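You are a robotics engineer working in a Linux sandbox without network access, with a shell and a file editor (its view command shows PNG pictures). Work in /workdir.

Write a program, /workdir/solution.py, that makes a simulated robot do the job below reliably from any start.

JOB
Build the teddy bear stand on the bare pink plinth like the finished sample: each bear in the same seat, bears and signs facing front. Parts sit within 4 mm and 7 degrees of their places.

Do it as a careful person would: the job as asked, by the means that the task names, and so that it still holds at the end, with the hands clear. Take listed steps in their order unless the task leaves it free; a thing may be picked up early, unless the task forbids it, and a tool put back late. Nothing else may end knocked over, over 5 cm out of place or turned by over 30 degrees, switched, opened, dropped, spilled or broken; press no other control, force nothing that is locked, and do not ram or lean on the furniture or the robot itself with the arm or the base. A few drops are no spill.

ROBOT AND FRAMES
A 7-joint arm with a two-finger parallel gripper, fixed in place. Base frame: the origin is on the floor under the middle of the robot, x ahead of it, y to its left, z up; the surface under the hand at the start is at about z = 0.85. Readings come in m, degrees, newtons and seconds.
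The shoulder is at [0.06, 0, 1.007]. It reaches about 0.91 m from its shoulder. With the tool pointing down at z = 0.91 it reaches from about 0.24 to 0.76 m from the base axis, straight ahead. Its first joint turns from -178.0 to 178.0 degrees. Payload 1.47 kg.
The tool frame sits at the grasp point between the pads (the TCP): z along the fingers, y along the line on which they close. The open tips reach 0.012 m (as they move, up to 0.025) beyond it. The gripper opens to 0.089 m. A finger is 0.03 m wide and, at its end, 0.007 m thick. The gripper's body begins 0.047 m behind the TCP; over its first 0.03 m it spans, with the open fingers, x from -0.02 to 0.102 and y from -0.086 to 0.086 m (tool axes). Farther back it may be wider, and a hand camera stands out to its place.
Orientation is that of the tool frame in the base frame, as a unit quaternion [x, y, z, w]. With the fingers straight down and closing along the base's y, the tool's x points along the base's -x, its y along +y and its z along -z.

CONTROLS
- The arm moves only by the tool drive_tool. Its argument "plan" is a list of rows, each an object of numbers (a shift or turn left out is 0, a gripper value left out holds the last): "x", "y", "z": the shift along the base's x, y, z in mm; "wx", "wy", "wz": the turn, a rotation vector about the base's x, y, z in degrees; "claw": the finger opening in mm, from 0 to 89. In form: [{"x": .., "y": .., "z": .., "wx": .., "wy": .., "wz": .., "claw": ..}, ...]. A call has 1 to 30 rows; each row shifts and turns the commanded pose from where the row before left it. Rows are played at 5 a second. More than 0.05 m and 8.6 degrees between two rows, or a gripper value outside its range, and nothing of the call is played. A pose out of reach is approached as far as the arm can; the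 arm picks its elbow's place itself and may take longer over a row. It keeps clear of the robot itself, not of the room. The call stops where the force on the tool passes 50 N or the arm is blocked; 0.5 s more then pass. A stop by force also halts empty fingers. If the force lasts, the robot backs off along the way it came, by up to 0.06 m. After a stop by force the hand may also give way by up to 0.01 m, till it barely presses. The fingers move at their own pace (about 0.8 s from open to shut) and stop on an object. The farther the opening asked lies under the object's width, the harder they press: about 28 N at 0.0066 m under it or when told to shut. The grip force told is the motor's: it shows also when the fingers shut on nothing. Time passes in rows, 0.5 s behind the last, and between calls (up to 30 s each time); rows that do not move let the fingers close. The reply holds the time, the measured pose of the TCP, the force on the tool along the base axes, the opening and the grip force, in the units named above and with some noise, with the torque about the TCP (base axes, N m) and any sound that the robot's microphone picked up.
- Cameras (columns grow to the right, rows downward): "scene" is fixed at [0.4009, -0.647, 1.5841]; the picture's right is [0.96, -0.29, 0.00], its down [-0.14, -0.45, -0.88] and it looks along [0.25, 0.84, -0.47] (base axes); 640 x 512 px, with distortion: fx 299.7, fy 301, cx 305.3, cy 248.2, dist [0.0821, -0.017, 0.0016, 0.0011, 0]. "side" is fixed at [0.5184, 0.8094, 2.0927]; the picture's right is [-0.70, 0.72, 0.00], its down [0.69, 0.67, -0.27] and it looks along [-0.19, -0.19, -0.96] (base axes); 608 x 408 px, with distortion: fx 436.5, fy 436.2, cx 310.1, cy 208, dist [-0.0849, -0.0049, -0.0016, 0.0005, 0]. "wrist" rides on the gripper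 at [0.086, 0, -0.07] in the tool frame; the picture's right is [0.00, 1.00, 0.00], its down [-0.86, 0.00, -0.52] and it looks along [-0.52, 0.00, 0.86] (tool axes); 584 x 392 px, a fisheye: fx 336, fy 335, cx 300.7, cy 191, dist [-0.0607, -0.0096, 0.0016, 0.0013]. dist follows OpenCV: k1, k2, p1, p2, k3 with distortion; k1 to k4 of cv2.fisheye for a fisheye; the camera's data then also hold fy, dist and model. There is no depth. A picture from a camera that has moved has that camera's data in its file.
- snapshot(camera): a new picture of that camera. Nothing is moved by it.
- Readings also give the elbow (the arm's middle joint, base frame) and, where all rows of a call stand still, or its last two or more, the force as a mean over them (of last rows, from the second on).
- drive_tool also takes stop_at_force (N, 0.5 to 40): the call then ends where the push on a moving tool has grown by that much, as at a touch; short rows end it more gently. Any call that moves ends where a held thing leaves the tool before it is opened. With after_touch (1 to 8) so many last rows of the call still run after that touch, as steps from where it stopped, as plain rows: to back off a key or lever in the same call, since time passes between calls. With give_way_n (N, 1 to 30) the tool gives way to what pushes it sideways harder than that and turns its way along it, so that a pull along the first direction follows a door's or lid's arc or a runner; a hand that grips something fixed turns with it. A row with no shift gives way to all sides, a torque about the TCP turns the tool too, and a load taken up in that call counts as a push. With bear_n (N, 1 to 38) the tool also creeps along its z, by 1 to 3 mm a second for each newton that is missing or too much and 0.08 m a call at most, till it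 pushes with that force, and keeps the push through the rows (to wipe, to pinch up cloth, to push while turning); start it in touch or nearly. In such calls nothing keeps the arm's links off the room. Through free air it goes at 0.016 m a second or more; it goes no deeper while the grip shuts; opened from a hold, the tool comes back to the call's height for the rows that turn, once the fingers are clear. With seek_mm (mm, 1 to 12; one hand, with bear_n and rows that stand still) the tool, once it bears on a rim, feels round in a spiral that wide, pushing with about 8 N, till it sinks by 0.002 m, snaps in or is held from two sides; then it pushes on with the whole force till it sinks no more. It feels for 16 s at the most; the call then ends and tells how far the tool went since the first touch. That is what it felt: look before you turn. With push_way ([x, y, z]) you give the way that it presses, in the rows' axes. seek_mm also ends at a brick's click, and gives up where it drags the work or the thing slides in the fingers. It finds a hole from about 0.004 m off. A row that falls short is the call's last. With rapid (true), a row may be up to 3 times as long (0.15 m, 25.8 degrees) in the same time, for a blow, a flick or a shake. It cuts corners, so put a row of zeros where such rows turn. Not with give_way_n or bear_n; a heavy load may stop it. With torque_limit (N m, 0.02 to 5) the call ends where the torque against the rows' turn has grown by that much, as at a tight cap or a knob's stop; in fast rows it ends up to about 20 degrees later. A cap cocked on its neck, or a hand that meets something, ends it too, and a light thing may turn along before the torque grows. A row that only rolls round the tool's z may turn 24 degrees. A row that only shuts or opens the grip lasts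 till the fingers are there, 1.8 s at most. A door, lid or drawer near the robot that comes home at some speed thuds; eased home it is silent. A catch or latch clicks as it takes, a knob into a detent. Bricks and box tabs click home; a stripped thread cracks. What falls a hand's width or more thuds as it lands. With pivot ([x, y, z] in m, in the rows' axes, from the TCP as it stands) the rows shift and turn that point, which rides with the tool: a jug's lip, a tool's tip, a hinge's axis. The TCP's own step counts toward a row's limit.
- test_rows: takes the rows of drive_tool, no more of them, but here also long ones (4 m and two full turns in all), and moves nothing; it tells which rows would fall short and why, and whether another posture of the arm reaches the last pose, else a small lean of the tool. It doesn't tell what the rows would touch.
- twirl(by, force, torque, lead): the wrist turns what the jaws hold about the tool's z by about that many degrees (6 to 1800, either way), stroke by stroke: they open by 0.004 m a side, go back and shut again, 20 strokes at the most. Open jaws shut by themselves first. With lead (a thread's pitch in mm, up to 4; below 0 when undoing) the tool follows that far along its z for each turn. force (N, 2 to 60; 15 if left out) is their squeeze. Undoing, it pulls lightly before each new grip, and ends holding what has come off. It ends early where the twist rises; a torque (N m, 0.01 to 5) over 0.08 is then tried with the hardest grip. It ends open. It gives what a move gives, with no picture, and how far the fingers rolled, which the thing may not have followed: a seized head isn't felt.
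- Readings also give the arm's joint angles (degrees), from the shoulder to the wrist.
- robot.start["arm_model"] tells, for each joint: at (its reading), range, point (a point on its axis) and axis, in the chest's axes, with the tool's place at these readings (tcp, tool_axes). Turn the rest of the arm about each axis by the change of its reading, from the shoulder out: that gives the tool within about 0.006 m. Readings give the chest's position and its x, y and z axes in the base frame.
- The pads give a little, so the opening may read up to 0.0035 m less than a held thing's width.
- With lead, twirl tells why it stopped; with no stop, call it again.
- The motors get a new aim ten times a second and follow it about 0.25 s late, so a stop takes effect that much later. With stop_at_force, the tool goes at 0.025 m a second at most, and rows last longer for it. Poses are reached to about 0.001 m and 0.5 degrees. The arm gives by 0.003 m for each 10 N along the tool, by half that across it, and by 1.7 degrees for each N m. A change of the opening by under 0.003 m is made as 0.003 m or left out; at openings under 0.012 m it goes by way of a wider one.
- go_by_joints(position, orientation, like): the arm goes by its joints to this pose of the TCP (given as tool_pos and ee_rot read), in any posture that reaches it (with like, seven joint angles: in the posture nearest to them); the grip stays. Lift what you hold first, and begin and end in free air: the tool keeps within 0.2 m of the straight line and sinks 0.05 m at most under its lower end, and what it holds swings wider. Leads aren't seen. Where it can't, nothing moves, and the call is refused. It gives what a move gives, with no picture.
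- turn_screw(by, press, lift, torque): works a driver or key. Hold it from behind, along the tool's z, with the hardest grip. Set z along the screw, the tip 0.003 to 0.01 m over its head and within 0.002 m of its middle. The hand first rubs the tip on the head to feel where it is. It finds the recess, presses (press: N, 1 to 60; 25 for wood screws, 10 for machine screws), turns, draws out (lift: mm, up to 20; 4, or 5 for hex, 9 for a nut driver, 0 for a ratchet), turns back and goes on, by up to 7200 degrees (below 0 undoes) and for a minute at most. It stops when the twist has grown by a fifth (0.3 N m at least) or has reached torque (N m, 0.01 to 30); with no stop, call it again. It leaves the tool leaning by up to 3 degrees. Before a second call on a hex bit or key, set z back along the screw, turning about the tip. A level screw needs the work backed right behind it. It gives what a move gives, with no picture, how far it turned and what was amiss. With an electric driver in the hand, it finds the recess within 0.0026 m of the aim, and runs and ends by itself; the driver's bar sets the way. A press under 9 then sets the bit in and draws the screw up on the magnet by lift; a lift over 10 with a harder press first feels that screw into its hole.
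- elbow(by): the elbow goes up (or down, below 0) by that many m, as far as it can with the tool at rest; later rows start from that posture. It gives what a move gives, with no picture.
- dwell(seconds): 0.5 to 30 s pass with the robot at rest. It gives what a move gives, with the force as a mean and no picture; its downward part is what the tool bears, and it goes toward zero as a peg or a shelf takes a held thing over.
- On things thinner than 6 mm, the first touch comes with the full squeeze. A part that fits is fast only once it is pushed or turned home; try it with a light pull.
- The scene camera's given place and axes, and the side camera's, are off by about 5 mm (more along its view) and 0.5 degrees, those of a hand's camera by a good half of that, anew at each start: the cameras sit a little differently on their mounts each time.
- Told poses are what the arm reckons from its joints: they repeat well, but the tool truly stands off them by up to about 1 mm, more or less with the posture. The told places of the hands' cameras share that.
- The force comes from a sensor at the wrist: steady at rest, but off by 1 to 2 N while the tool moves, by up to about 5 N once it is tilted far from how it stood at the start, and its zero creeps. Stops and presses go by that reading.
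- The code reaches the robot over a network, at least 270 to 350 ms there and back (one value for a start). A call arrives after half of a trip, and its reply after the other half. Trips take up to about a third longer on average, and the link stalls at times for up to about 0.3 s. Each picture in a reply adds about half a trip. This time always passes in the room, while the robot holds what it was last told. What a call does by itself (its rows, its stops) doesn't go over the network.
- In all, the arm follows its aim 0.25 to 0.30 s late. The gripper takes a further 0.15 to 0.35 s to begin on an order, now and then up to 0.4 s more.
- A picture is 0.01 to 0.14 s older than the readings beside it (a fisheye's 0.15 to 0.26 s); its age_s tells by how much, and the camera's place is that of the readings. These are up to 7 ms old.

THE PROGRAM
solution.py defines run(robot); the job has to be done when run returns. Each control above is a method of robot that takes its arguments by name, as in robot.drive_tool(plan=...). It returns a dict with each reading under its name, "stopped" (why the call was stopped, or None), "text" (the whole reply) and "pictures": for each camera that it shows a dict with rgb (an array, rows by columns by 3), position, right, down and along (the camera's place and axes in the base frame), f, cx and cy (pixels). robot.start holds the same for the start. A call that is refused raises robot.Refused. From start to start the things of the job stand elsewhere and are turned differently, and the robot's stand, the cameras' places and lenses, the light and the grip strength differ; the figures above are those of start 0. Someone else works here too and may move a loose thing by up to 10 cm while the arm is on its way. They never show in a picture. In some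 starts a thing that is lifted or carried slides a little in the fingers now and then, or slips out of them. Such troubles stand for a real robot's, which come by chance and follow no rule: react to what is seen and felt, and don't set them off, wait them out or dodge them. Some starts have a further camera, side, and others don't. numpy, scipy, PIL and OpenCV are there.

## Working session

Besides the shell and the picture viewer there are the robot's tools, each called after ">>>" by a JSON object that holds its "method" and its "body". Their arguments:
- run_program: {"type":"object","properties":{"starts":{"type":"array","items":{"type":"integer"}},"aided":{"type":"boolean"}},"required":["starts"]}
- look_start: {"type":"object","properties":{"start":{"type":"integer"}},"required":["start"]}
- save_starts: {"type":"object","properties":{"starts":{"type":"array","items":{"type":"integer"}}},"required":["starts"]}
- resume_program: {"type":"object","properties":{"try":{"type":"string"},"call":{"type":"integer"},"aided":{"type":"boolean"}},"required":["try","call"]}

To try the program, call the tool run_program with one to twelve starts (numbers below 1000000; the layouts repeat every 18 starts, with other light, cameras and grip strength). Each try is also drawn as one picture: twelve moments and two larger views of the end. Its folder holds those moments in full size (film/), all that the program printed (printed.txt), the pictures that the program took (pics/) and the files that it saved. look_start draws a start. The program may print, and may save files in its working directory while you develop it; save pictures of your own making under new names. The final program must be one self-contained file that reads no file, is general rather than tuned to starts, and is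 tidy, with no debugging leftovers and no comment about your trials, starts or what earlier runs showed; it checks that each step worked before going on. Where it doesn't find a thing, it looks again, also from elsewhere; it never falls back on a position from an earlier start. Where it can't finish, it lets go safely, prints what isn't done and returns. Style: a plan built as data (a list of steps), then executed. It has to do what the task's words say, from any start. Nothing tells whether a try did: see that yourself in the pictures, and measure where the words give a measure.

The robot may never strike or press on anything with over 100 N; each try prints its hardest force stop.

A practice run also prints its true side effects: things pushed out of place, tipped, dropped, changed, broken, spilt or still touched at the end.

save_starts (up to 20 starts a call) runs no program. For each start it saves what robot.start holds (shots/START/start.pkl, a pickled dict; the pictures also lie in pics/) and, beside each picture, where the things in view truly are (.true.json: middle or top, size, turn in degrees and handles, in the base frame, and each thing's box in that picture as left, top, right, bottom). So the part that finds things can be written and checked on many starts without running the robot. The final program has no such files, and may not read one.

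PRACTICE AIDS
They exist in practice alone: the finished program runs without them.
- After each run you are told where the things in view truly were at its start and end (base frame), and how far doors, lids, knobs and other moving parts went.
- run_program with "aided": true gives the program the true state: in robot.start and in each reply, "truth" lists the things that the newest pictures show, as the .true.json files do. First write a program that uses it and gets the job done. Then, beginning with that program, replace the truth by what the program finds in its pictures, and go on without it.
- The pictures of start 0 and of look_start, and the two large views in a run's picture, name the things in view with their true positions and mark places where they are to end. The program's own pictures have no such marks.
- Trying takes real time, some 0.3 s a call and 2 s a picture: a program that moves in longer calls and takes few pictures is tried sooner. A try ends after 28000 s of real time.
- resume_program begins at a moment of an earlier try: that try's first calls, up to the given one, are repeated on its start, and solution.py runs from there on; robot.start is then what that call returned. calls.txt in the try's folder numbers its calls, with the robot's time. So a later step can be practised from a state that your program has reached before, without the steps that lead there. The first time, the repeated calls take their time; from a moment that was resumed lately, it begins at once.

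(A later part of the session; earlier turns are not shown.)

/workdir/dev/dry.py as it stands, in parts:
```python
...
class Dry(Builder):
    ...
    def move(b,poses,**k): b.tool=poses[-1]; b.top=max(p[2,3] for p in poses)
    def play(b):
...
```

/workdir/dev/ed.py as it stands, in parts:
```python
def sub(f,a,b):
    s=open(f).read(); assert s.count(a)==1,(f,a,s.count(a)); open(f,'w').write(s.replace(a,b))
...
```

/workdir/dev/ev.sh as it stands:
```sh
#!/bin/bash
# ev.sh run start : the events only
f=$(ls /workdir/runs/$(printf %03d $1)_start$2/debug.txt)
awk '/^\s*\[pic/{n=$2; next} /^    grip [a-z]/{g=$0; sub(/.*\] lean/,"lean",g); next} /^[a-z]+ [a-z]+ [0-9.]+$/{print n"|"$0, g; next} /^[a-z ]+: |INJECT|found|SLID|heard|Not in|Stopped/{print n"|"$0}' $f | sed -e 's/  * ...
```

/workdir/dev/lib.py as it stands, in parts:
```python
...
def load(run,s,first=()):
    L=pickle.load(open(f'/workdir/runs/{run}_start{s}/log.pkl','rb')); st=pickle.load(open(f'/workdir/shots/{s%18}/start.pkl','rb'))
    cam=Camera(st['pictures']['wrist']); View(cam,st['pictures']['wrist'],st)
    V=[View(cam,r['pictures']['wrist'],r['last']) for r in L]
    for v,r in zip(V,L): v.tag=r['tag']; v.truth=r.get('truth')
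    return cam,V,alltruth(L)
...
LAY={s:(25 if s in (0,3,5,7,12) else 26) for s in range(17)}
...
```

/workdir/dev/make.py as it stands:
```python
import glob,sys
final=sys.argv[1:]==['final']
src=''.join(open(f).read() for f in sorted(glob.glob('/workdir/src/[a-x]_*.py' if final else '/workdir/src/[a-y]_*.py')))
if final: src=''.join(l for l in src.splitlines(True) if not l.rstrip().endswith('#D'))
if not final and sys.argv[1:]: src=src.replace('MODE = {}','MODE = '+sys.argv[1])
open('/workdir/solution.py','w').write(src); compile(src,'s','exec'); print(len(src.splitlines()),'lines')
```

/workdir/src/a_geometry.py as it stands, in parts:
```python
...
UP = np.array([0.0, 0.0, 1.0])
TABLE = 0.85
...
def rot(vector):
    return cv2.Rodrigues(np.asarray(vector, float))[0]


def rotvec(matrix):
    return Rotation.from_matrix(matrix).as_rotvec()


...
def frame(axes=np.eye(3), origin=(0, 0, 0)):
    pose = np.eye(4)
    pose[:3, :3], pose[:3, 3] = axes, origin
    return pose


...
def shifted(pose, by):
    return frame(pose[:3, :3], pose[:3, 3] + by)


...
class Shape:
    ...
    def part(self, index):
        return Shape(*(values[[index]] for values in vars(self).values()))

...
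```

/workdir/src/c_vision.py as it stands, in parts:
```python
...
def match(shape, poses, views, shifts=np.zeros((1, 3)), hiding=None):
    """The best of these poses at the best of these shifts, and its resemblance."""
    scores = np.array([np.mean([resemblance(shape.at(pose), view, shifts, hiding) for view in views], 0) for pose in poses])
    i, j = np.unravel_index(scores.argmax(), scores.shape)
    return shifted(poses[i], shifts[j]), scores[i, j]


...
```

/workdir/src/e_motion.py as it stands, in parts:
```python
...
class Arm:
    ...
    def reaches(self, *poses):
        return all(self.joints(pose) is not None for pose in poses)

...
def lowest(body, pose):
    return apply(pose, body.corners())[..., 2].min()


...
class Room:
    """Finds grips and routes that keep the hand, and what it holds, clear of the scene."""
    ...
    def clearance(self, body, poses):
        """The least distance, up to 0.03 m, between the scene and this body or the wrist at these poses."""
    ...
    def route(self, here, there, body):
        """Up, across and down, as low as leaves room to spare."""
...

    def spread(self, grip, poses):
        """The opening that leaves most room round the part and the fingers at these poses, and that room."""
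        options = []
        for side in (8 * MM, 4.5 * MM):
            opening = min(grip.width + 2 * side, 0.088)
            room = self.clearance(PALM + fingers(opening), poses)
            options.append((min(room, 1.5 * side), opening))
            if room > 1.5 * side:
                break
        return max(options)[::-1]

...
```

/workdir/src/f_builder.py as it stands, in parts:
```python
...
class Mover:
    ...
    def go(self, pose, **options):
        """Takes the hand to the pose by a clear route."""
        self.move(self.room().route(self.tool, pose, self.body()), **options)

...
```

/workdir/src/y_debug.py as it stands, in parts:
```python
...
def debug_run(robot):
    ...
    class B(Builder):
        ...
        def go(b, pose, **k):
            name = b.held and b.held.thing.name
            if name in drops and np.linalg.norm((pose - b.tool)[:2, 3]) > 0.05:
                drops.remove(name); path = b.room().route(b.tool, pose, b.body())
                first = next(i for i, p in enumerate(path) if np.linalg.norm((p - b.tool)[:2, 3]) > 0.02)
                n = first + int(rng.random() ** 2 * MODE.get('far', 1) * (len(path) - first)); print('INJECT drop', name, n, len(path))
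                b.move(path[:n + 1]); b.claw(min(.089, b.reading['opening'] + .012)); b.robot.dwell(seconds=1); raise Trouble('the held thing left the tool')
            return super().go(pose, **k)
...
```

```bash
cd /workdir && export OMP_NUM_THREADS=1 OPENBLAS_NUM_THREADS=1 && cat > dev/rolls.py <<'E'
import pickle,glob,re,numpy as np,sys
def tname(name): return 'pocket bear' if 'bear' in name else 'short post' if name in('left post','right post') else name
for f in sorted(glob.glob('/workdir/runs/0*/debug.txt')):
    tag=f.split('/')[-2]
    if int(tag[:3])<int(sys.argv[1]): continue
    txt=open(f).read()
    if 'held thing left' not in txt: continue
    try: L=pickle.load(open(f.replace('debug.txt','log.pkl'),'rb'))
    except Exception: continue
    call=0
    for l in txt.split('\n'):
        m=re.match(r'\s*\[pic \d+ call (\d+)',l)
        if m: call=int(m[1])
        m=re.match(r'(INJECT drop (\w+ \w+)|(\w+ \w+): stopped in row \d+: the held)',l)
        if not m: continue
        name=m[2] or m[3]
        ks=[k for k,(nm,kw,r) in enumerate(L) if k>call and nm=='drive_tool' and ((r['stopped'] and 'held' in r['stopped']) or (m[2] and 'claw' in kw['plan'][0] and kw['plan'][0]['claw']>0))]
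        if not ks: continue
        k=ks[0]; p=np.array(L[k][2]['tool_pos'])
        g=[r for nm,kw,r in L[:k] if nm=='drive_tool' and len(kw['plan'])==1 and kw['plan'][0].get('claw')==0][-1]
        before=[t for _,_,r in L[:k] for t in r.get('truth') or [] if t['name']==tname(name)]
        new=[t for _,_,r in L[k:k+80] for t in r.get('truth') or [] if t['name']==tname(name) and not any(np.linalg.norm(np.subtract(o['centre'],t['centre']))<.004 for o in before)]
        c=np.array(new[0]['centre']) if new else None
        print(tag,'INJ' if m[2] else 'nat',name,'h %.2f'%(p[2]-g['tool_pos'][2]),'along %.2f'%np.linalg.norm((p-g['tool_pos'])[:2]),'roll %.2f z %.2f'%(np.linalg.norm((c-p)[:2]),c[2]) if new else 'unseen')
E
python dev/rolls.py 20
```

```text
025_start0 nat red bear h 0.13 along 0.06 roll 0.14 z 0.87
025_start7 nat yellow bear h 0.11 along 0.09 roll 0.12 z 0.87
027_start7 nat tall post h 0.17 along 0.23 roll 0.02 z 0.89
028_start10 INJ sale sign h 0.08 along 0.23 roll 0.00 z 0.94
028_start10 INJ right post h 0.14 along 0.31 roll 0.00 z 0.89
028_start13 INJ right post h 0.06 along 0.48 roll 0.01 z 0.90
028_start13 INJ sale sign h 0.17 along 0.11 roll 0.00 z 0.96
028_start13 INJ brown bear h 0.15 along 0.30 roll 0.09 z 0.87
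028_start14 INJ right post h 0.10 along 0.02 roll 0.00 z 0.89
028_start14 INJ red bear h 0.21 along 0.06 roll 0.14 z 0.88
028_start14 INJ square step h 0.21 along 0.08 roll 0.00 z 0.86
028_start4 INJ pink bear h 0.10 along 0.10 roll 0.09 z 0.87
028_start4 nat pink bear h 0.09 along 0.08 roll 0.05 z 0.87
028_start4 nat pink bear h 0.10 along 0.04 roll 0.09 z 0.87
028_start4 INJ heart sign h 0.05 along 0.11 roll 0.00 z 0.94
028_start4 INJ tall post h 0.19 along 0.12 roll 0.01 z 0.92
028_start6 INJ right post h 0.08 along 0.29 roll 0.00 z 0.90
028_start6 INJ heart sign h 0.07 along 0.13 roll 0.06 z 0.91
028_start6 nat pink bear h 0.09 along 0.04 roll 0.09 z 0.87
028_start6 INJ brown bear h 0.08 along 0.02 roll 0.04 z 0.89
028_start9 INJ pink bear h 0.10 along 0.08 roll 0.10 z 0.87
028_start9 INJ tall post h 0.08 along 0.02 roll 0.00 z 0.94
028_start9 INJ square step h 0.21 along 0.32 roll 0.01 z 0.86
030_start19 INJ white bear h 0.11 along 0.12 roll 0.01 z 0.97
030_start19 INJ tall post h 0.08 along 0.03 roll 0.00 z 0.94
030_start20 INJ yellow bear h 0.09 along 0.18 roll 0.06 z 0.87
030_start20 INJ square step h 0.21 along 0.05 roll 0.00 z 0.86
030_start29 INJ left post h 0.03 along 0.05 roll 0.01 z 0.89
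030_start29 INJ pink bear h 0.10 along 0.08 roll 0.08 z 0.87
030_start33 nat left post h 0.09 along 0.19 roll 0.05 z 0.88
030_start33 INJ heart sign h 0.08 along 0.15 roll 0.00 z 0.94
030_start33 nat left post h 0.18 along 0.07 roll 0.13 z 0.89
030_start33 nat left post h 0.03 along 0.01 roll 0.01 z 0.86
030_start34 INJ pink bear h 0.11 along 0.13 roll 0.21 z 0.88
030_start34 INJ heart sign h 0.08 along 0.03 roll 0.00 z 0.95
030_start35 INJ white bear h 0.12 along 0.04 roll 0.14 z 0.88
030_start35 INJ tall post h 0.08 along 0.03 roll 0.00 z 0.94
031_start12 nat purple bear h 0.10 along 0.00 roll 0.03 z 0.89
031_start33 nat square step h 0.12 along 0.00 roll 0.00 z 0.86
031_start7 nat red bear h 0.11 along 0.08 roll 0.02 z 0.89
031_start7 nat purple bear h 0.10 along 0.00 roll 0.10 z 0.87
032_start1 INJ sale sign h 0.07 along 0.03 roll 0.01 z 0.96
032_start1 INJ brown bear h 0.21 along 0.03 roll 0.11 z 0.89
032_start10 INJ right post h 0.19 along 0.49 roll 0.04 z 0.89
032_start15 INJ sale sign h 0.08 along 0.35 roll 0.00 z 0.96
032_start15 INJ pink bear h 0.21 along 0.05 roll 0.26 z 0.89
032_start2 INJ long step h 0.13 along 0.24 roll 0.03 z 0.92
032_start3 INJ heart sign h 0.08 along 0.03 roll 0.00 z 0.95
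032_start3 INJ purple bear h 0.21 along 0.19 roll 0.25 z 0.45
032_start5 INJ long step h 0.11 along 0.08 roll 0.00 z 0.87
032_start5 INJ brown bear h 0.19 along 0.45 roll 0.19 z 0.90
032_start8 INJ long step h 0.15 along 0.19 roll 0.04 z 0.88
032_start8 INJ white bear h 0.12 along 0.19 roll 0.00 z 0.97
032_start9 INJ left post h 0.09 along 0.02 roll 0.00 z 0.89
032_start9 INJ red bear h 0.12 along 0.12 roll 0.13 z 0.89
033_start38 nat red bear h 0.10 along 0.04 roll 0.09 z 0.87
033_start42 nat red bear h 0.10 along 0.02 roll 0.08 z 0.87
033_start42 nat square step h 0.03 along 0.00 roll 0.00 z 0.88
034_start51 nat purple bear h 0.10 along 0.13 roll 0.10 z 0.88
034_start51 nat brown bear h 0.21 along 0.06 roll 0.28 z 0.46
034_start61 nat right post h 0.07 along 0.13 roll 0.02 z 0.91
```

```bash
cd /workdir && cat dev/ed.py && cat dev/dry.py && cp -r src /tmp/src_before_sag && python - <<'E'
exec(open('dev/ed.py').read())
sub(E,'''    def spread(self, grip, poses):''','''    def sag(self, way, body):
        """The way let down wherever that leaves ample room, so that a part that slips does not fall far."""
        places, lows = np.array(way)[:, :3, 3], []
        for pose in way:
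            while lowest(body, pose) > TABLE + self.headroom + 0.01 and self.clearance(body, [shifted(pose, -0.01 * UP)]) > 0.025:
                pose = shifted(pose, -0.01 * UP)
            lows.append(pose[2, 3])
        lows[0], lows[-1] = places[[0, -1], 2]
        apart = np.linalg.norm(places[:, None, :2] - places[:, :2], axis=2)
        ramps = (lows - np.maximum(apart - 0.03, 0)).max(1)
        heights = np.minimum(np.maximum.accumulate(ramps), np.maximum.accumulate(ramps[::-1])[::-1])
        low = [shifted(pose, min(0, height - pose[2, 3]) * UP) for pose, height in zip(way, heights)]
        return low if self.arm.reaches(*low[1:-1:2]) else way

    def spread(self, grip, poses):''')
sub(F,'''        """Takes the hand to the pose by a clear route."""
        self.move(self.room().route(self.tool, pose, self.body()), **options)''','''        """Takes the hand to the pose by a clear route, a low one if it holds a part."""
        room, body = self.room(), self.body()
        way = room.route(self.tool, pose, body)
        self.move(room.sag(way, body) if self.held else way, **options)''')
sub(Y,"path = b.room().route(b.tool, pose, b.body())","path = b.room().sag(b.room().route(b.tool, pose, b.body()), b.body())")
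E
python dev/make.py
```

```text
def sub(f,a,b):
    s=open(f).read(); assert s.count(a)==1,(f,a,s.count(a)); open(f,'w').write(s.replace(a,b))
def cut(f,a,b,new):
    s=open(f).read(); i=s.index(a); j=s.index(b,i) if b else len(s); open(f,'w').write(s[:i]+new+s[j:])
G,M,V,S,E,F,Y=['/workdir/src/'+n+'.py' for n in 'a_geometry b_models c_vision d_scene e_motion f_builder y_debug'.split()]
# kinematic dry run of the plan on the surveyed layouts
exec(open('/workdir/dev/lib.py').read())
import io
class Dry(Builder):
    def __init__(b,run,s,i=0):
        b.scene,b.arm,x=scene_of(run,s,i); b.held=None; b.tool=x['tool']; b.reading={'opening':.089,'clock':0}; b.notes=[]; b.stuck=None
        names=[p[0] for p in x['plan']]; b.plan=make_plan([n for n in names if 'bear' in n],[n for n in names if 'sign' in n]); b.tries=collections.Counter(); b.taken=collections.defaultdict(list)
        for t in b.scene.things:
            if t.pose is None and t.name=='heart sign': t.pose=TP([u for u in truth0(s) if u['name']==t.name][0])
    def search(b,*a): pass
    def move(b,poses,**k): b.tool=poses[-1]; b.top=max(p[2,3] for p in poses)
    def play(b):
        while (m:=b.next_move()):
            th,g=m.thing,m.grip; b.tries[th.name]+=1; b.taken[th.name].append(th.pose@g.pose); note=th.name.replace(' bear','').replace(' ','_')
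            try:
                take=th.pose@g.pose; b.reading['opening']=.089; b.tool=b.above(backed(take,APPROACH))
                if not b.arm.reaches(b.tool): raise Trouble('high')
                b.reading['opening']=g.width+.016; b.go(backed(take,APPROACH)); b.held=Hold(th,g,th.pose,inv(g.pose),inv(g.pose),None); old=th.pose; th.pose=None; b.reading['opening']=g.width
                b.tool=shifted(take,th.kind.lift if upright(old) else .006*UP); b.go(shifted(m.place,th.kind.lift)@g.pose); th.pose=m.place; b.held=None
                b.reading['opening']=g.width+.016; b.tool=shifted(m.place@g.pose,.045*UP); b.go(b.above(b.tool))
            except Trouble as e:
                note+=f'!{e}'
                if b.held: th.pose=old; b.held=None
            if m.room<.008: note+=f'({m.room*1000:.0f})'
            if not b.scene.on_plinth(m.place[:3,3]): note+='>T' if upright(m.place) else '>L'
            b.notes.append(note)
        return ' '.join(b.notes)+' | OPEN '+str([s.part for s in b.open_steps()])
if __name__=='__main__' and sys.argv[0].endswith('dry.py'):
    for s in map(int,sys.argv[1:]):
        b=Dry(LAY[s],s); t=time.time()
        with contextlib.redirect_stdout(io.StringIO()): r=b.play()
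        print(s,r,round(time.time()-t),'s',flush=True)
2002 lines
```

```bash
cd /workdir && export OMP_NUM_THREADS=1 OPENBLAS_NUM_THREADS=1 && cat > /tmp/sagtest.py <<'E'
import sys; argv=sys.argv; sys.argv=['x']
exec(open('/workdir/dev/dry.py').read())
def dense(way):
    out=[]
    for a,b in zip(way,way[1:]):
        for t in (0.33,.67,1): out.append(frame(rot(rotvec(b[:3,:3]@a[:3,:3].T)*t)@a[:3,:3],a[:3,3]+(b-a)[:3,3]*t))
    return out
old=Room.sag
def sag(room,way,body):
    t=time.time(); low=old(room,way,body); t=time.time()-t
    def prof(w):
        d=dense(w); p=np.array(d)[:,:3,3]; ds=np.r_[0,np.linalg.norm(np.diff(p,axis=0),axis=1)]; h=np.array([lowest(body,q) for q in d])-TABLE
        far=[q for q in d if min(np.linalg.norm((q-w[0])[:2,3]),np.linalg.norm((q-w[-1])[:2,3]))>.015]
        return (h*ds).sum()/ds.sum(), room.clearance(body,far) if far else .03, room.clearance(body,d)
    R.append((cur.held.thing.name,*prof(way),*prof(low),t,low is way)); return low
Room.sag=sag
for s in map(int,argv[1:]):
    R=[]; cur=b=Dry(LAY[s],s)
    with contextlib.redirect_stdout(io.StringIO()): r=b.play()
    print(s,r[-30:],'t max %.1f'%max(x[7] for x in R),'fallback',sum(x[8] for x in R))
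    for x in R:
        if x[1]-x[4]>.02 or x[5]<x[2]-.004 or x[6]<x[3]-.002: print('    %-12s h %.3f>%.3f  room far %.3f>%.3f all %.3f>%.3f'%(x[0],x[1],x[4],x[2],x[5],x[3],x[6]))
E
(timeout 560 python /tmp/sagtest.py 15 3 5 > /tmp/a.txt 2>&1 &  timeout 560 python /tmp/sagtest.py 0 1 14 > /tmp/b.txt 2>&1; wait); cat /tmp/a.txt /tmp/b.txt
```

```text
15 st square_step brown | OPEN [] t max 0.1 fallback 0
    right post   h 0.163>0.138  room far 0.029>0.026 all 0.013>0.013
    square step  h 0.191>0.149  room far 0.027>0.027 all 0.017>0.017
    brown bear   h 0.185>0.146  room far 0.027>0.027 all 0.015>0.015
3 st square_step brown | OPEN [] t max 0.1 fallback 0
    sale sign    h 0.140>0.116  room far 0.004>0.004 all 0.004>0.004
    red bear     h 0.173>0.136  room far 0.027>0.027 all 0.007>0.007
    square step  h 0.189>0.148  room far 0.027>0.027 all 0.017>0.017
    brown bear   h 0.183>0.152  room far 0.027>0.027 all 0.015>0.015
5 (8) heart_sign brown | OPEN [] t max 0.1 fallback 0
    red bear     h 0.173>0.149  room far 0.028>0.028 all 0.007>0.007
    square step  h 0.189>0.147  room far 0.028>0.028 all 0.017>0.017
    brown bear   h 0.184>0.149  room far 0.028>0.028 all 0.015>0.015
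0 ign heart_sign brown | OPEN [] t max 0.1 fallback 0
    square step  h 0.153>0.120  room far 0.016>0.016 all 0.016>0.016
    brown bear   h 0.184>0.147  room far 0.029>0.029 all 0.015>0.015
1 ign heart_sign brown | OPEN [] t max 0.1 fallback 0
    brown bear   h 0.184>0.152  room far 0.027>0.027 all 0.015>0.015
14 st square_step brown | OPEN [] t max 0.1 fallback 0
    red bear     h 0.174>0.141  room far 0.028>0.028 all 0.007>0.007
    square step  h 0.191>0.143  room far 0.028>0.027 all 0.017>0.017
    brown bear   h 0.184>0.150  room far 0.028>0.028 all 0.015>0.015
```

>>> {"method": "run_program", "body": {"starts": [51,72,73,74,75,77,86,87], "aided": true}}

```text
start 51: the program ran to its end; ended at 840 s after 487 calls; force stops 0; side effects: none; picture: runs/035_start51/film.png
truly, at the start (base frame, m): bear stand plinth middle [0.278, 0.417, 0.863], turned -49.0 degrees; short post middle [0.095, 0.724, 0.887], turned -177.0 degrees; short post middle [-0.063, 0.537, 0.887], turned 151.0 degrees; tall post middle [0.066, 0.609, 0.92], turned -46.0 degrees; long step middle [0.013, 0.55, 0.856], turned -44.0 degrees; square step middle [0.709, -0.033, 0.856], turned -57.0 degrees; heart sign middle [0.143, 0.616, 0.936], turned -46.0 degrees; sale sign middle [0.076, 0.685, 0.943], turned -46.0 degrees; pocket bear middle [0.524, 0.024, 0.887], turned -27.0 degrees; pocket bear middle [0.534, 0.233, 0.887], turned -152.0 degrees; pocket bear middle [0.384, 0.22, 0.887], turned -31.0 degrees; pocket bear middle [0.579, 0.151, 0.887], turned 160.0 degrees; pocket bear middle [0.452, 0.159, 0.887], turned -80.0 degrees; pocket bear middle [0.482, 0.326, 0.887], turned -50.0 degrees; post holder middle [0.086, 0.628, 0.862], turned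 -46.0 degrees
truly, at the end (base frame, m): bear stand plinth middle [0.278, 0.417, 0.863], turned -49.0 degrees; short post middle [0.336, 0.355, 0.895], turned 41.0 degrees; short post middle [0.226, 0.484, 0.895], turned 131.0 degrees; tall post middle [0.328, 0.46, 0.922], turned -49.0 degrees; long step middle [0.281, 0.42, 0.927], turned -49.0 degrees; square step middle [0.328, 0.46, 0.982], turned 41.0 degrees; heart sign middle [0.268, 0.54, 0.938], turned -49.0 degrees; sale sign middle [0.398, 0.388, 0.945], turned -49.0 degrees; pocket bear middle [0.327, 0.459, 1.025], turned -50.0 degrees; pocket bear middle [0.256, 0.448, 0.97], turned -50.0 degrees; pocket bear middle [0.305, 0.39, 0.97], turned -49.0 degrees; pocket bear middle [0.18, 0.439, 0.913], turned -49.0 degrees; pocket bear middle [0.232, 0.378, 0.913], turned -50.0 degrees; pocket bear middle [0.284, 0.317, 0.913], turned -50.0 degrees; post holder middle [0.086, 0.628, 0.862], turned -46.0 degrees; little teddy bear middle [0.504, 0.459, 0.907]
The stand is built.
cpu 93 pics 163 None

start 72: the program ran to its end; ended at 703 s after 410 calls; force stops 0; side effects: none; picture: runs/035_start72/film.png
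truly, at the start (base frame, m): bear stand plinth middle [0.286, 0.435, 0.863], turned -49.0 degrees; short post middle [0.337, 0.719, 0.887], turned 58.0 degrees; short post middle [0.355, 0.566, 0.887], turned 158.0 degrees; tall post middle [0.092, 0.643, 0.92], turned -45.0 degrees; long step middle [0.028, 0.578, 0.856], turned -49.0 degrees; square step middle [0.674, 0.069, 0.856], turned 59.0 degrees; heart sign middle [0.168, 0.651, 0.936], turned -45.0 degrees; sale sign middle [0.101, 0.719, 0.943], turned -45.0 degrees; pocket bear middle [0.538, 0.075, 0.887], turned -31.0 degrees; pocket bear middle [0.572, 0.277, 0.887], turned -25.0 degrees; pocket bear middle [0.366, 0.237, 0.887], turned -29.0 degrees; pocket bear middle [0.627, 0.182, 0.887], turned -53.0 degrees; pocket bear middle [0.454, 0.196, 0.887], turned -79.0 degrees; pocket bear middle [0.507, 0.349, 0.887], turned -26.0 degrees; little teddy bear middle [0.539, 0.495, 0.907]; little teddy bear middle [0.671, 0.378, 0.907]
truly, at the end (base frame, m): bear stand plinth middle [0.286, 0.435, 0.863], turned -49.0 degrees; short post middle [0.233, 0.502, 0.895], turned 42.0 degrees; short post middle [0.344, 0.374, 0.895], turned 131.0 degrees; tall post middle [0.336, 0.479, 0.922], turned -49.0 degrees; long step middle [0.289, 0.438, 0.927], turned -49.0 degrees; square step middle [0.336, 0.479, 0.982], turned 131.0 degrees; heart sign middle [0.274, 0.558, 0.938], turned -49.0 degrees; sale sign middle [0.406, 0.407, 0.945], turned -49.0 degrees; pocket bear middle [0.335, 0.478, 1.025], turned -49.0 degrees; pocket bear middle [0.263, 0.466, 0.97], turned -49.0 degrees; pocket bear middle [0.313, 0.409, 0.97], turned -49.0 degrees; pocket bear middle [0.188, 0.457, 0.913], turned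 -49.0 degrees; pocket bear middle [0.241, 0.396, 0.913], turned -48.0 degrees; pocket bear middle [0.293, 0.335, 0.913], turned -49.0 degrees; post holder middle [0.112, 0.663, 0.862], turned -45.0 degrees; little teddy bear middle [0.539, 0.495, 0.907]
The stand is built.
cpu 63 pics 142 None

start 73: the program ran to its end; ended at 681 s after 381 calls; force stops 0; side effects: none; picture: runs/035_start73/film.png
truly, at the start (base frame, m): bear stand plinth middle [0.303, 0.415, 0.863], turned -46.0 degrees; short post middle [0.342, 0.652, 0.887], turned -3.0 degrees; short post middle [0.369, 0.562, 0.887], turned -151.0 degrees; tall post middle [0.106, 0.654, 0.92], turned -45.0 degrees; long step middle [0.017, 0.593, 0.856], turned -26.0 degrees; square step middle [0.667, 0.256, 0.856], turned -6.0 degrees; heart sign middle [0.182, 0.663, 0.936], turned -45.0 degrees; sale sign middle [0.114, 0.73, 0.943], turned -45.0 degrees; pocket bear middle [0.62, 0.112, 0.887], turned -51.0 degrees; pocket bear middle [0.558, 0.366, 0.887], turned -136.0 degrees; pocket bear middle [0.425, 0.247, 0.887], turned 93.0 degrees; pocket bear middle [0.564, 0.201, 0.887], turned -117.0 degrees; pocket bear middle [0.495, 0.128, 0.887], turned -156.0 degrees; pocket bear middle [0.479, 0.315, 0.887], turned -49.0 degrees
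truly, at the end (base frame, m): bear stand plinth middle [0.303, 0.415, 0.863], turned -46.0 degrees; short post middle [0.365, 0.356, 0.895], turned -46.0 degrees; short post middle [0.246, 0.479, 0.895], turned -136.0 degrees; tall post middle [0.35, 0.461, 0.922], turned -46.0 degrees; long step middle [0.306, 0.418, 0.927], turned -46.0 degrees; square step middle [0.35, 0.461, 0.982], turned -46.0 degrees; heart sign middle [0.284, 0.537, 0.938], turned -46.0 degrees; sale sign middle [0.424, 0.393, 0.945], turned -46.0 degrees; pocket bear middle [0.35, 0.46, 1.025], turned -46.0 degrees; pocket bear middle [0.278, 0.445, 0.97], turned -46.0 degrees; pocket bear middle [0.332, 0.389, 0.97], turned -46.0 degrees; pocket bear middle [0.204, 0.43, 0.913], turned -46.0 degrees; pocket bear middle [0.26, 0.374, 0.913], turned -46.0 degrees; pocket bear middle [0.315, 0.316, 0.913], turned -46.0 degrees; post holder middle [0.126, 0.674, 0.862], turned -45.0 degrees; little teddy bear middle [0.539, 0.495, 0.907]
The stand is built.
cpu 62 pics 132 None

start 74: the program ran to its end; ended at 667 s after 398 calls; force stops 0; side effects: none; picture: runs/035_start74/film.png
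truly, at the start (base frame, m): bear stand plinth middle [0.482, 0.166, 0.863], turned -92.0 degrees; short post middle [0.654, 0.171, 0.887], turned 0.0 degrees; short post middle [0.474, 0.559, 0.887], turned -108.0 degrees; tall post middle [0.475, 0.425, 0.92], turned -93.0 degrees; long step middle [0.398, 0.441, 0.856], turned -92.0 degrees; square step middle [0.428, -0.365, 0.856], turned -55.0 degrees; heart sign middle [0.532, 0.374, 0.936], turned -93.0 degrees; sale sign middle [0.537, 0.47, 0.943], turned -93.0 degrees; pocket bear middle [0.373, -0.271, 0.887], turned -85.0 degrees; pocket bear middle [0.566, -0.161, 0.887], turned -83.0 degrees; pocket bear middle [0.398, -0.028, 0.887], turned -63.0 degrees; pocket bear middle [0.527, -0.247, 0.887], turned -78.0 degrees; pocket bear middle [0.484, -0.15, 0.887], turned -88.0 degrees; pocket bear middle [0.552, -0.067, 0.887], turned 80.0 degrees; post holder middle [0.503, 0.424, 0.862], turned -93.0 degrees; little teddy bear middle [0.679, 0.489, 0.904]
truly, at the end (base frame, m): bear stand plinth middle [0.482, 0.166, 0.863], turned -92.0 degrees; short post middle [0.489, 0.252, 0.895], turned -2.0 degrees; short post middle [0.483, 0.082, 0.895], turned -92.0 degrees; tall post middle [0.548, 0.165, 0.922], turned -92.0 degrees; long step middle [0.486, 0.167, 0.927], turned -92.0 degrees; square step middle [0.548, 0.164, 0.982], turned -2.0 degrees; heart sign middle [0.557, 0.265, 0.938], turned -92.0 degrees; sale sign middle [0.551, 0.065, 0.945], turned -92.0 degrees; pocket bear middle [0.547, 0.164, 1.025], turned -92.0 degrees; pocket bear middle [0.486, 0.205, 0.97], turned -92.0 degrees; pocket bear middle [0.485, 0.128, 0.97], turned -91.0 degrees; pocket bear middle [0.425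, 0.247, 0.913], turned -91.0 degrees; pocket bear middle [0.422, 0.169, 0.913], turned -92.0 degrees; pocket bear middle [0.42, 0.088, 0.913], turned -91.0 degrees; post holder middle [0.503, 0.424, 0.862], turned -93.0 degrees; little teddy bear middle [0.681, 0.019, 0.907]
The stand is built.
cpu 68 pics 135 None

start 75: the program ran to its end; ended at 843 s after 482 calls; force stops 0; side effects: none; picture: runs/035_start75/film.png
truly, at the start (base frame, m): bear stand plinth middle [0.385, 0.401, 0.863], turned -45.0 degrees; short post middle [0.344, 0.689, 0.887], turned 169.0 degrees; short post middle [0.098, 0.524, 0.887], turned -35.0 degrees; tall post middle [0.215, 0.608, 0.92], turned -52.0 degrees; long step middle [0.154, 0.55, 0.856], turned -44.0 degrees; square step middle [0.744, 0.013, 0.856], turned -134.0 degrees; heart sign middle [0.292, 0.607, 0.936], turned -52.0 degrees; sale sign middle [0.233, 0.682, 0.943], turned -52.0 degrees; pocket bear middle [0.633, 0.074, 0.887], turned -28.0 degrees; pocket bear middle [0.651, 0.216, 0.887], turned -41.0 degrees; pocket bear middle [0.488, 0.199, 0.887], turned -26.0 degrees; pocket bear middle [0.768, 0.14, 0.887], turned -80.0 degrees; pocket bear middle [0.554, 0.127, 0.887], turned -55.0 degrees; pocket bear middle [0.608, 0.321, 0.887], turned -42.0 degrees; post holder middle [0.237, 0.625, 0.862], turned -52.0 degrees
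truly, at the end (base frame, m): bear stand plinth middle [0.385, 0.401, 0.863], turned -45.0 degrees; short post middle [0.449, 0.344, 0.895], turned 45.0 degrees; short post middle [0.328, 0.465, 0.895], turned -45.0 degrees; tall post middle [0.432, 0.448, 0.922], turned -45.0 degrees; long step middle [0.388, 0.404, 0.927], turned -45.0 degrees; square step middle [0.432, 0.448, 0.982], turned -45.0 degrees; heart sign middle [0.365, 0.523, 0.938], turned -45.0 degrees; sale sign middle [0.507, 0.381, 0.945], turned -45.0 degrees; pocket bear middle [0.431, 0.448, 1.025], turned -45.0 degrees; pocket bear middle [0.362, 0.43, 0.97], turned -45.0 degrees; pocket bear middle [0.415, 0.377, 0.97], turned -44.0 degrees; pocket bear middle [0.286, 0.415, 0.913], turned -45.0 degrees; pocket bear middle [0.343, 0.358, 0.913], turned -43.0 degrees; pocket bear middle [0.4, 0.303, 0.913], turned -44.0 degrees; post holder middle [0.237, 0.625, 0.862], turned -52.0 degrees; little teddy bear middle [0.645, 0.459, 0.907]
The stand is built.
cpu 101 pics 161 None

start 77: the program ran to its end; ended at 646 s after 380 calls; force stops 0; side effects: none; picture: runs/035_start77/film.png
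truly, at the start (base frame, m): bear stand plinth middle [0.277, 0.427, 0.863], turned -50.0 degrees; short post middle [0.031, 0.786, 0.887], turned 35.0 degrees; short post middle [0.287, 0.647, 0.887], turned -157.0 degrees; tall post middle [0.124, 0.653, 0.92], turned -45.0 degrees; long step middle [0.038, 0.599, 0.856], turned 146.0 degrees; square step middle [0.626, 0.025, 0.856], turned -108.0 degrees; heart sign middle [0.201, 0.661, 0.936], turned -45.0 degrees; sale sign middle [0.133, 0.729, 0.943], turned -45.0 degrees; pocket bear middle [0.535, 0.071, 0.887], turned -34.0 degrees; pocket bear middle [0.532, 0.256, 0.887], turned -47.0 degrees; pocket bear middle [0.398, 0.231, 0.887], turned -26.0 degrees; pocket bear middle [0.605, 0.206, 0.887], turned 142.0 degrees; pocket bear middle [0.454, 0.17, 0.887], turned -41.0 degrees; pocket bear middle [0.506, 0.357, 0.887], turned -65.0 degrees; post holder middle [0.144, 0.673, 0.862], turned -45.0 degrees
truly, at the end (base frame, m): bear stand plinth middle [0.277, 0.427, 0.863], turned -50.0 degrees; short post middle [0.334, 0.364, 0.895], turned -140.0 degrees; short post middle [0.226, 0.495, 0.895], turned -140.0 degrees; tall post middle [0.328, 0.469, 0.922], turned -50.0 degrees; long step middle [0.279, 0.429, 0.927], turned 130.0 degrees; square step middle [0.328, 0.469, 0.982], turned -140.0 degrees; heart sign middle [0.269, 0.55, 0.938], turned -50.0 degrees; sale sign middle [0.396, 0.396, 0.945], turned -50.0 degrees; pocket bear middle [0.327, 0.469, 1.025], turned -50.0 degrees; pocket bear middle [0.255, 0.459, 0.97], turned -50.0 degrees; pocket bear middle [0.304, 0.4, 0.97], turned -51.0 degrees; pocket bear middle [0.179, 0.449, 0.913], turned -51.0 degrees; pocket bear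 middle [0.231, 0.389, 0.913], turned -51.0 degrees; pocket bear middle [0.282, 0.327, 0.913], turned -50.0 degrees; post holder middle [0.144, 0.672, 0.862], turned -45.0 degrees; little teddy bear middle [0.539, 0.495, 0.907]
The stand is built.
cpu 64 pics 130 None

start 86: the program ran to its end; ended at 753 s after 422 calls; force stops 0; side effects: none; picture: runs/035_start86/film.png
truly, at the start (base frame, m): bear stand plinth middle [0.326, 0.43, 0.863], turned -45.0 degrees; short post middle [0.111, 0.514, 0.887], turned -132.0 degrees; short post middle [0.381, 0.689, 0.887], turned -166.0 degrees; tall post middle [0.168, 0.637, 0.92], turned -46.0 degrees; long step middle [0.119, 0.586, 0.856], turned -44.0 degrees; square step middle [0.702, -0.026, 0.856], turned -68.0 degrees; heart sign middle [0.244, 0.645, 0.936], turned -46.0 degrees; sale sign middle [0.177, 0.713, 0.943], turned -46.0 degrees; pocket bear middle [0.64, 0.111, 0.887], turned -37.0 degrees; pocket bear middle [0.617, 0.256, 0.887], turned -20.0 degrees; pocket bear middle [0.462, 0.256, 0.887], turned -128.0 degrees; pocket bear middle [0.708, 0.192, 0.887], turned -21.0 degrees; pocket bear middle [0.522, 0.188, 0.887], turned -170.0 degrees; pocket bear middle [0.52, 0.364, 0.887], turned -47.0 degrees; little teddy bear middle [0.609, 0.495, 0.907]; little teddy bear middle [0.741, 0.378, 0.907]
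truly, at the end (base frame, m): bear stand plinth middle [0.326, 0.43, 0.863], turned -45.0 degrees; short post middle [0.268, 0.493, 0.895], turned -134.0 degrees; short post middle [0.389, 0.373, 0.895], turned 135.0 degrees; tall post middle [0.372, 0.477, 0.922], turned -45.0 degrees; long step middle [0.329, 0.433, 0.927], turned -45.0 degrees; square step middle [0.372, 0.477, 0.982], turned -45.0 degrees; heart sign middle [0.305, 0.552, 0.938], turned -45.0 degrees; sale sign middle [0.447, 0.411, 0.945], turned -45.0 degrees; pocket bear middle [0.372, 0.477, 1.025], turned -44.0 degrees; pocket bear middle [0.301, 0.459, 0.97], turned -44.0 degrees; pocket bear middle [0.354, 0.406, 0.97], turned -45.0 degrees; pocket bear middle [0.228, 0.445, 0.913], turned -44.0 degrees; pocket bear middle [0.284, 0.388, 0.913], turned -45.0 degrees; pocket bear middle [0.341, 0.332, 0.913], turned -45.0 degrees; post holder middle [0.188, 0.657, 0.862], turned -46.0 degrees; little teddy bear middle [0.609, 0.495, 0.907]
The stand is built.
cpu 94 pics 143 None

start 87: the program ran to its end; ended at 743 s after 425 calls; force stops 0; side effects: none; picture: runs/035_start87/film.png
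truly, at the start (base frame, m): bear stand plinth middle [0.278, 0.417, 0.863], turned -49.0 degrees; short post middle [0.095, 0.724, 0.887], turned -177.0 degrees; short post middle [-0.064, 0.537, 0.887], turned 151.0 degrees; tall post middle [0.066, 0.609, 0.92], turned -46.0 degrees; long step middle [0.013, 0.55, 0.856], turned -44.0 degrees; square step middle [0.709, -0.033, 0.856], turned -57.0 degrees; heart sign middle [0.142, 0.616, 0.936], turned -46.0 degrees; sale sign middle [0.076, 0.685, 0.943], turned -46.0 degrees; pocket bear middle [0.524, 0.025, 0.887], turned -27.0 degrees; pocket bear middle [0.533, 0.233, 0.887], turned -152.0 degrees; pocket bear middle [0.384, 0.22, 0.887], turned -31.0 degrees; pocket bear middle [0.579, 0.151, 0.887], turned 160.0 degrees; pocket bear middle [0.452, 0.16, 0.887], turned -80.0 degrees; pocket bear middle [0.482, 0.327, 0.887], turned -50.0 degrees; post holder middle [0.086, 0.628, 0.862], turned -46.0 degrees
truly, at the end (base frame, m): bear stand plinth middle [0.278, 0.417, 0.863], turned -49.0 degrees; short post middle [0.336, 0.355, 0.895], turned 41.0 degrees; short post middle [0.225, 0.484, 0.895], turned 131.0 degrees; tall post middle [0.328, 0.46, 0.922], turned -49.0 degrees; long step middle [0.28, 0.42, 0.927], turned -49.0 degrees; square step middle [0.327, 0.46, 0.982], turned 40.0 degrees; heart sign middle [0.267, 0.54, 0.938], turned -49.0 degrees; sale sign middle [0.398, 0.388, 0.945], turned -51.0 degrees; pocket bear middle [0.326, 0.459, 1.025], turned -49.0 degrees; pocket bear middle [0.255, 0.448, 0.97], turned -49.0 degrees; pocket bear middle [0.306, 0.39, 0.97], turned -49.0 degrees; pocket bear middle [0.18, 0.438, 0.913], turned -49.0 degrees; pocket bear middle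 [0.232, 0.378, 0.913], turned -50.0 degrees; pocket bear middle [0.284, 0.317, 0.913], turned -49.0 degrees; post holder middle [0.086, 0.628, 0.862], turned -46.0 degrees; little teddy bear middle [0.503, 0.46, 0.907]
The stand is built.
cpu 74 pics 147 None
```

```bash
cd /workdir && python dev/score.py 35 9; python dev/rolls.py 35; cat dev/score.py; sh dev/ev.sh 35 75
```

```text
035_start51 | worst 1.8mm 1deg | seated 14 plinth min 0.68 clock 838.9
      same [-8  0] 0.65 SLID 0.38 0.96 [-1.1  0.3  4.5] [ 0.  -0.2 -0. ] TRUE off [ 0.2 -0.1  0.5] yaw -0.3 tilt 0
      sale sign: the sale sign is not where it was
      same [-8  0] 0.83 SLID 0.24 0.83 [0.1 0.2 0.6] [ 0.2 -0.9  0.1] TRUE off [ 0.5 -0.4  4.1] yaw -0.4 tilt 0
      same [-2  0] 0.74 SLID 0.44 1.00 [-0.5  0.1  1.1] [ 0.4 -0.2  0.1] TRUE off [0.4 0.3 0.5] yaw -0.3 tilt 0
      [call 196 stopped: stopped in row 5: the held thing left the too]
      long step: stopped in row 5: the held thing left the tool; the commanded pose is now the measured one
      found long step 0.67 0.97 TRUE off [-0.5 -0.1 -1.1] yaw 0.2 tilt 0
      same [-2  0] 0.68 SLID 0.49 0.88 [-1.8  0.4  3.4] [-0.3 -2.1  0.1] TRUE off [-0.1 -0.7  0.1] yaw -0.6 tilt 5
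      [call 420 stopped: stopped in row 18: the held thing left the to]
035_start72 | worst 1.3mm 1deg | seated 14 plinth min 0.64 clock 702.2
      same [2 0] 0.79 SLID 0.42 0.96 [-1.4 -0.  -0. ] [-0.   0.8  0. ] TRUE off [ 0.4 -0.4 -0.4] yaw 0.2 tilt 1
      same [-2  0] 0.43 SLID 0.65 0.89 [0.9 0.5 0.5] [-0.2  3.8 -0.3] TRUE off [ 1.3  0.7 -0.1] yaw 0.2 tilt 4
      same [-5  0] 0.52 SLID 0.56 0.92 [-2.  -0.2 10.8] [-0.4 -1.1 -0.1] TRUE off [-0.3 -1.1 -9.4] yaw 0.2 tilt 0
      same [-4  0] 0.74 SLID 0.19 0.91 [-0.5  0.3  4.5] [-0.1  0.3  0.3] TRUE off [ 1.8 -1.  -2.2] yaw -0.6 tilt 0
035_start73 | worst 1.2mm 0deg | seated 13 plinth min 0.69 clock 680.4
      same [-3  0] 0.41 SLID 0.36 0.88 [ 0.6 -0.1  0.1] [-0.1  1.6 -0.5] TRUE off [-0.1  0.6  0.2] yaw -0.1 tilt 0
      same [ 7 -8] 0.44 SLID 0.21 0.95 [-1.2  0.  -1.8] [-0.1  0.3  0.2] TRUE off [-0.  -1.1  2. ] yaw 0.2 tilt 1
      same [-2  0] 0.62 SLID 0.22 0.90 [-0.5  0.   1.7] [ 0.1 -0.2 -0.1] TRUE off [ 0.4 -1.  -2.2] yaw 0.4 tilt 0
035_start74 | worst 1.8mm 1deg | seated 14 plinth min 0.56 clock 666.3
      refused [ 0.284 -0.327  1.127] [-75. -38.   0. 138.  46.  61. -77.] [-45.6, 11.9, -3.2, 77.6, -3.8, 88.6, 66.1
      refused [ 0.284 -0.327  1.127] [-75. -38.   0. 138.  46.  61. -77.] [-46.6, -11.0, -5.3, 93.4, -1.2, 97.7, 1.1
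035_start75 | worst 1.6mm 2deg | seated 15 plinth min 0.68 clock 842.7
      same [2 0] 0.46 SLID 0.61 0.73 [-0.4 -0.2 -0.9] [ 1.2  0.3 -4.8] TRUE off [-0.   0.2 -0.5] yaw -3.0 tilt 2
      [call 266 stopped: stopped in row 10: the held thing left the to]
      pink bear: stopped in row 10: the held thing left the tool; the commanded pose is now the measured one
      found pink bear 0.47 0.52 TRUE off [ 0.3 -0.5 -0.7] yaw -0.5 tilt 97
      [call 368 stopped: stopped in row 5: the held thing left the too]
      pink bear: stopped in row 5: the held thing left the tool; the commanded pose is now the measured one
      found pink bear 0.6 0.59 TRUE off [ 0.5  1.5 -1.6] yaw 0.3 tilt 0
035_start77 | worst 1.6mm 1deg | seated 13 plinth min 0.63 clock 645.8
      same [-2  0] 0.77 SLID 0.07 0.79 [-0.9 -0.1  0.9] [ 0.2 -0.  -0.1] TRUE off [-0.8  0.1 -1.8] yaw 0.3 tilt 0
035_start86 | worst 1.4mm 1deg | seated 14 plinth min 0.6 clock 752.7
      same [-7  3] 0.39 SLID 0.29 0.91 [0.8 0.2 1.8] [-0.  -0.3  0.3] TRUE off [ 0.5 -0.8  1.1] yaw -0.1 tilt 1
      same [ 2 -1] 0.45 SLID 0.58 0.74 [ 0.1 -0.2  0.3] [ 1.1  0.  -4.8] TRUE off [-0.   0.1 -1.1] yaw -1.4 tilt 1
      white bear: the white bear is not as it was
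      found white bear 0.55 0.5 TRUE off [ 1.1 -0.2 -0.2] yaw -1.6 tilt 0
      same [-2 -2] 0.5 SLID 0.22 0.85 [ 0.2  0.4 -0.5] [-0.2  1.5 -0.1] TRUE off [ 0.8 -0.   0.1] yaw 0.3 tilt 2
035_start87 | worst 1.7mm 2deg | seated 14 plinth min 0.63 clock 742.3
      same [2 0] 0.39 SLID 0.57 0.58 [-0.1  0.6 -2. ] [-1.9  1.5  6.4] TRUE off [ 2.1 -0.1  0.8] yaw 0.3 tilt 2
035_start51 nat long step h 0.13 along 0.00 roll 0.29 z 0.97
035_start51 nat brown bear h 0.21 along 0.33 roll 0.17 z 0.87
035_start75 nat pink bear h 0.11 along 0.15 roll 0.07 z 0.88
035_start75 nat pink bear h 0.10 along 0.01 roll 0.03 z 0.89
import pickle,glob,sys,re,numpy as np
PL={'short post':[(-85,3.5,45),(85,3.5,45)],'long step':[(0,3.5,77)],'tall post':[(0,65.5,72.5)],'square step':[(0,65.5,132)],'sale sign':[(100,71.5,95)],'heart sign':[(-100,71.5,88.5)],
 'pocket bear':[(0,-60,63),(-80,-60,63),(80,-60,63),(-38,3.5,120),(38,3.5,120),(0,65.5,175)]}
SY={'short post':90,'tall post':90,'square step':90,'long step':180}
for d in sorted(glob.glob(f'/workdir/runs/{int(sys.argv[1]):03d}_start*'),key=lambda d:int(d.split('start')[1])):
    L=pickle.load(open(d+'/log.pkl','rb')); S=[r['truth'] for n,k,r in L if n=='snapshot' and r.get('truth')][-3:]
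    txt=open(d+'/debug.txt').read(); out=[]
    if S:
        T=[t for s in S[::-1] for t in s]; P=[t for t in T if 'plinth' in t['name']]
        if P:
            P=P[0]; a=np.radians(P['yaw']); R=np.array([[np.cos(a),-np.sin(a),0],[np.sin(a),np.cos(a),0],[0,0,1]]); worst=[0,0]
            for n,ps in PL.items():
                for p in ps:
                    g=R@p+np.r_[P['centre'][:2],.85]*1000; ts=[t for t in T if t['name']==n]
                    if not ts: out.append(n+' unseen'); continue
                    t=min(ts,key=lambda t:np.linalg.norm(np.array(t['centre'])*1000-g)); e=np.linalg.norm(np.array(t['centre'])*1000-g); sy=SY.get(n,360)
                    y=max(abs((t['yaw']-P['yaw']+sy/2)%sy-sy/2),t['tilt']); worst=np.maximum(worst,[e,y])
                    if e>2.5 or y>3: out.append(f'{n}{p[:2]} {e:.1f}mm {y:.0f}deg')
            out.insert(0,f'worst {worst[0]:.1f}mm {worst[1]:.0f}deg')
    ev=[l.strip()[:110] for l in txt.split('\n') if re.search(r'^[a-z ]+: |SLID|heard|found|refused|again|Error|Not in|stopped: (?!stopped in row \d+: the force on the tool cha)',l)]
    hops=len(re.findall('seated',txt)); pl=[float(x) for x in re.findall(r'    plinth (0\.\d+|0|1\.0) \[',txt)]
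    print(d.split('/')[-1],'|',' '.join(out),'| seated',hops,'plinth min',min(pl,default=None),'clock',L[-2][2].get('clock') or L[-1][2].get('clock'))
    for e in ev[:int(sys.argv[2]) if len(sys.argv)>2 else 12]: print('     ',e)
19|left post 109.9 lean [8, 8] w 0.02 roll [-32, -15] [0.328 0.463 0.858] True
27|sale sign 148.8 lean [-16, -16] w 0.004 roll [-127, -85] [0.507 0.38 0.858] True
35|heart sign 191.7 lean [8, 8] w 0.004 roll [60, 75] [0.366 0.522 0.858] True
43|right post 229.3 lean [24, 24] w 0.02 roll [12, -87] [0.448 0.343 0.858] True
51|long step 268.1 lean [8, 8] w 0.058 roll [-126, -99] [0.388 0.404 0.921] True
62|yellow bear 314.7 lean [8, 8] w 0.0423 roll [20, -7] [0.343 0.359 0.876] True
67| same [2 0] 0.46 SLID 0.61 0.73 [-0.4 -0.2 -0.9] [1.2 0.3 -4.8] T [-0. 0.2 -0.5] yaw -3.0 tilt 2
70|red bear 354.0 lean [8, 8] w 0.0423 roll [-1, -16] [0.287 0.415 0.876] True
78|purple bear 395.8 lean [8, 8] w 0.0423 roll [17, 3] [0.4 0.302 0.877] True
86|pink bear 432.9 lean [8, 8] w 0.0423 roll [29, -10] [0.362 0.431 0.933] True
90|pink bear: stopped in row 10: the held thing left the tool
96| found pink bear 0.47 0.52 T [0.3 -0.5 -0.7] yaw -0.5 tilt 97
96|white bear 506.9 lean [8, 8] w 0.0423 roll [40, -2] [0.416 0.377 0.933] True
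104|pink bear 545.2 lean [-24, -21] w 0.0737 roll [-57, -45] [0.501 0.155 0.876] False
111|pink bear 589.0 lean [-32, 65] w 0.037 roll [43, 76] [0.51 0.18 0.85] True
118|pink bear 628.0 lean [8, 8] w 0.0423 roll [32, -10] [0.362 0.431 0.933] True
122|pink bear: stopped in row 5: the held thing left the tool
125| found pink bear 0.6 0.59 T [0.5 1.5 -1.6] yaw 0.3 tilt 0
125|pink bear 672.8 lean [8, 8] w 0.0423 roll [78, -10] [0.362 0.431 0.933] True
133|tall post 711.7 lean [16, 16] w 0.02 roll [-37, -5] [0.432 0.447 0.858] True
141|square step 749.0 lean [32, 32] w 0.058 roll [-46, -5] [0.432 0.447 0.976] True
149|brown bear 789.6 lean [8, 8] w 0.0423 roll [54, -5] [0.432 0.448 0.988] True
157|final look 828.0 lean [8, 8] w 0.0423 roll [54, -5] [0.432 0.448 0.988] True
```

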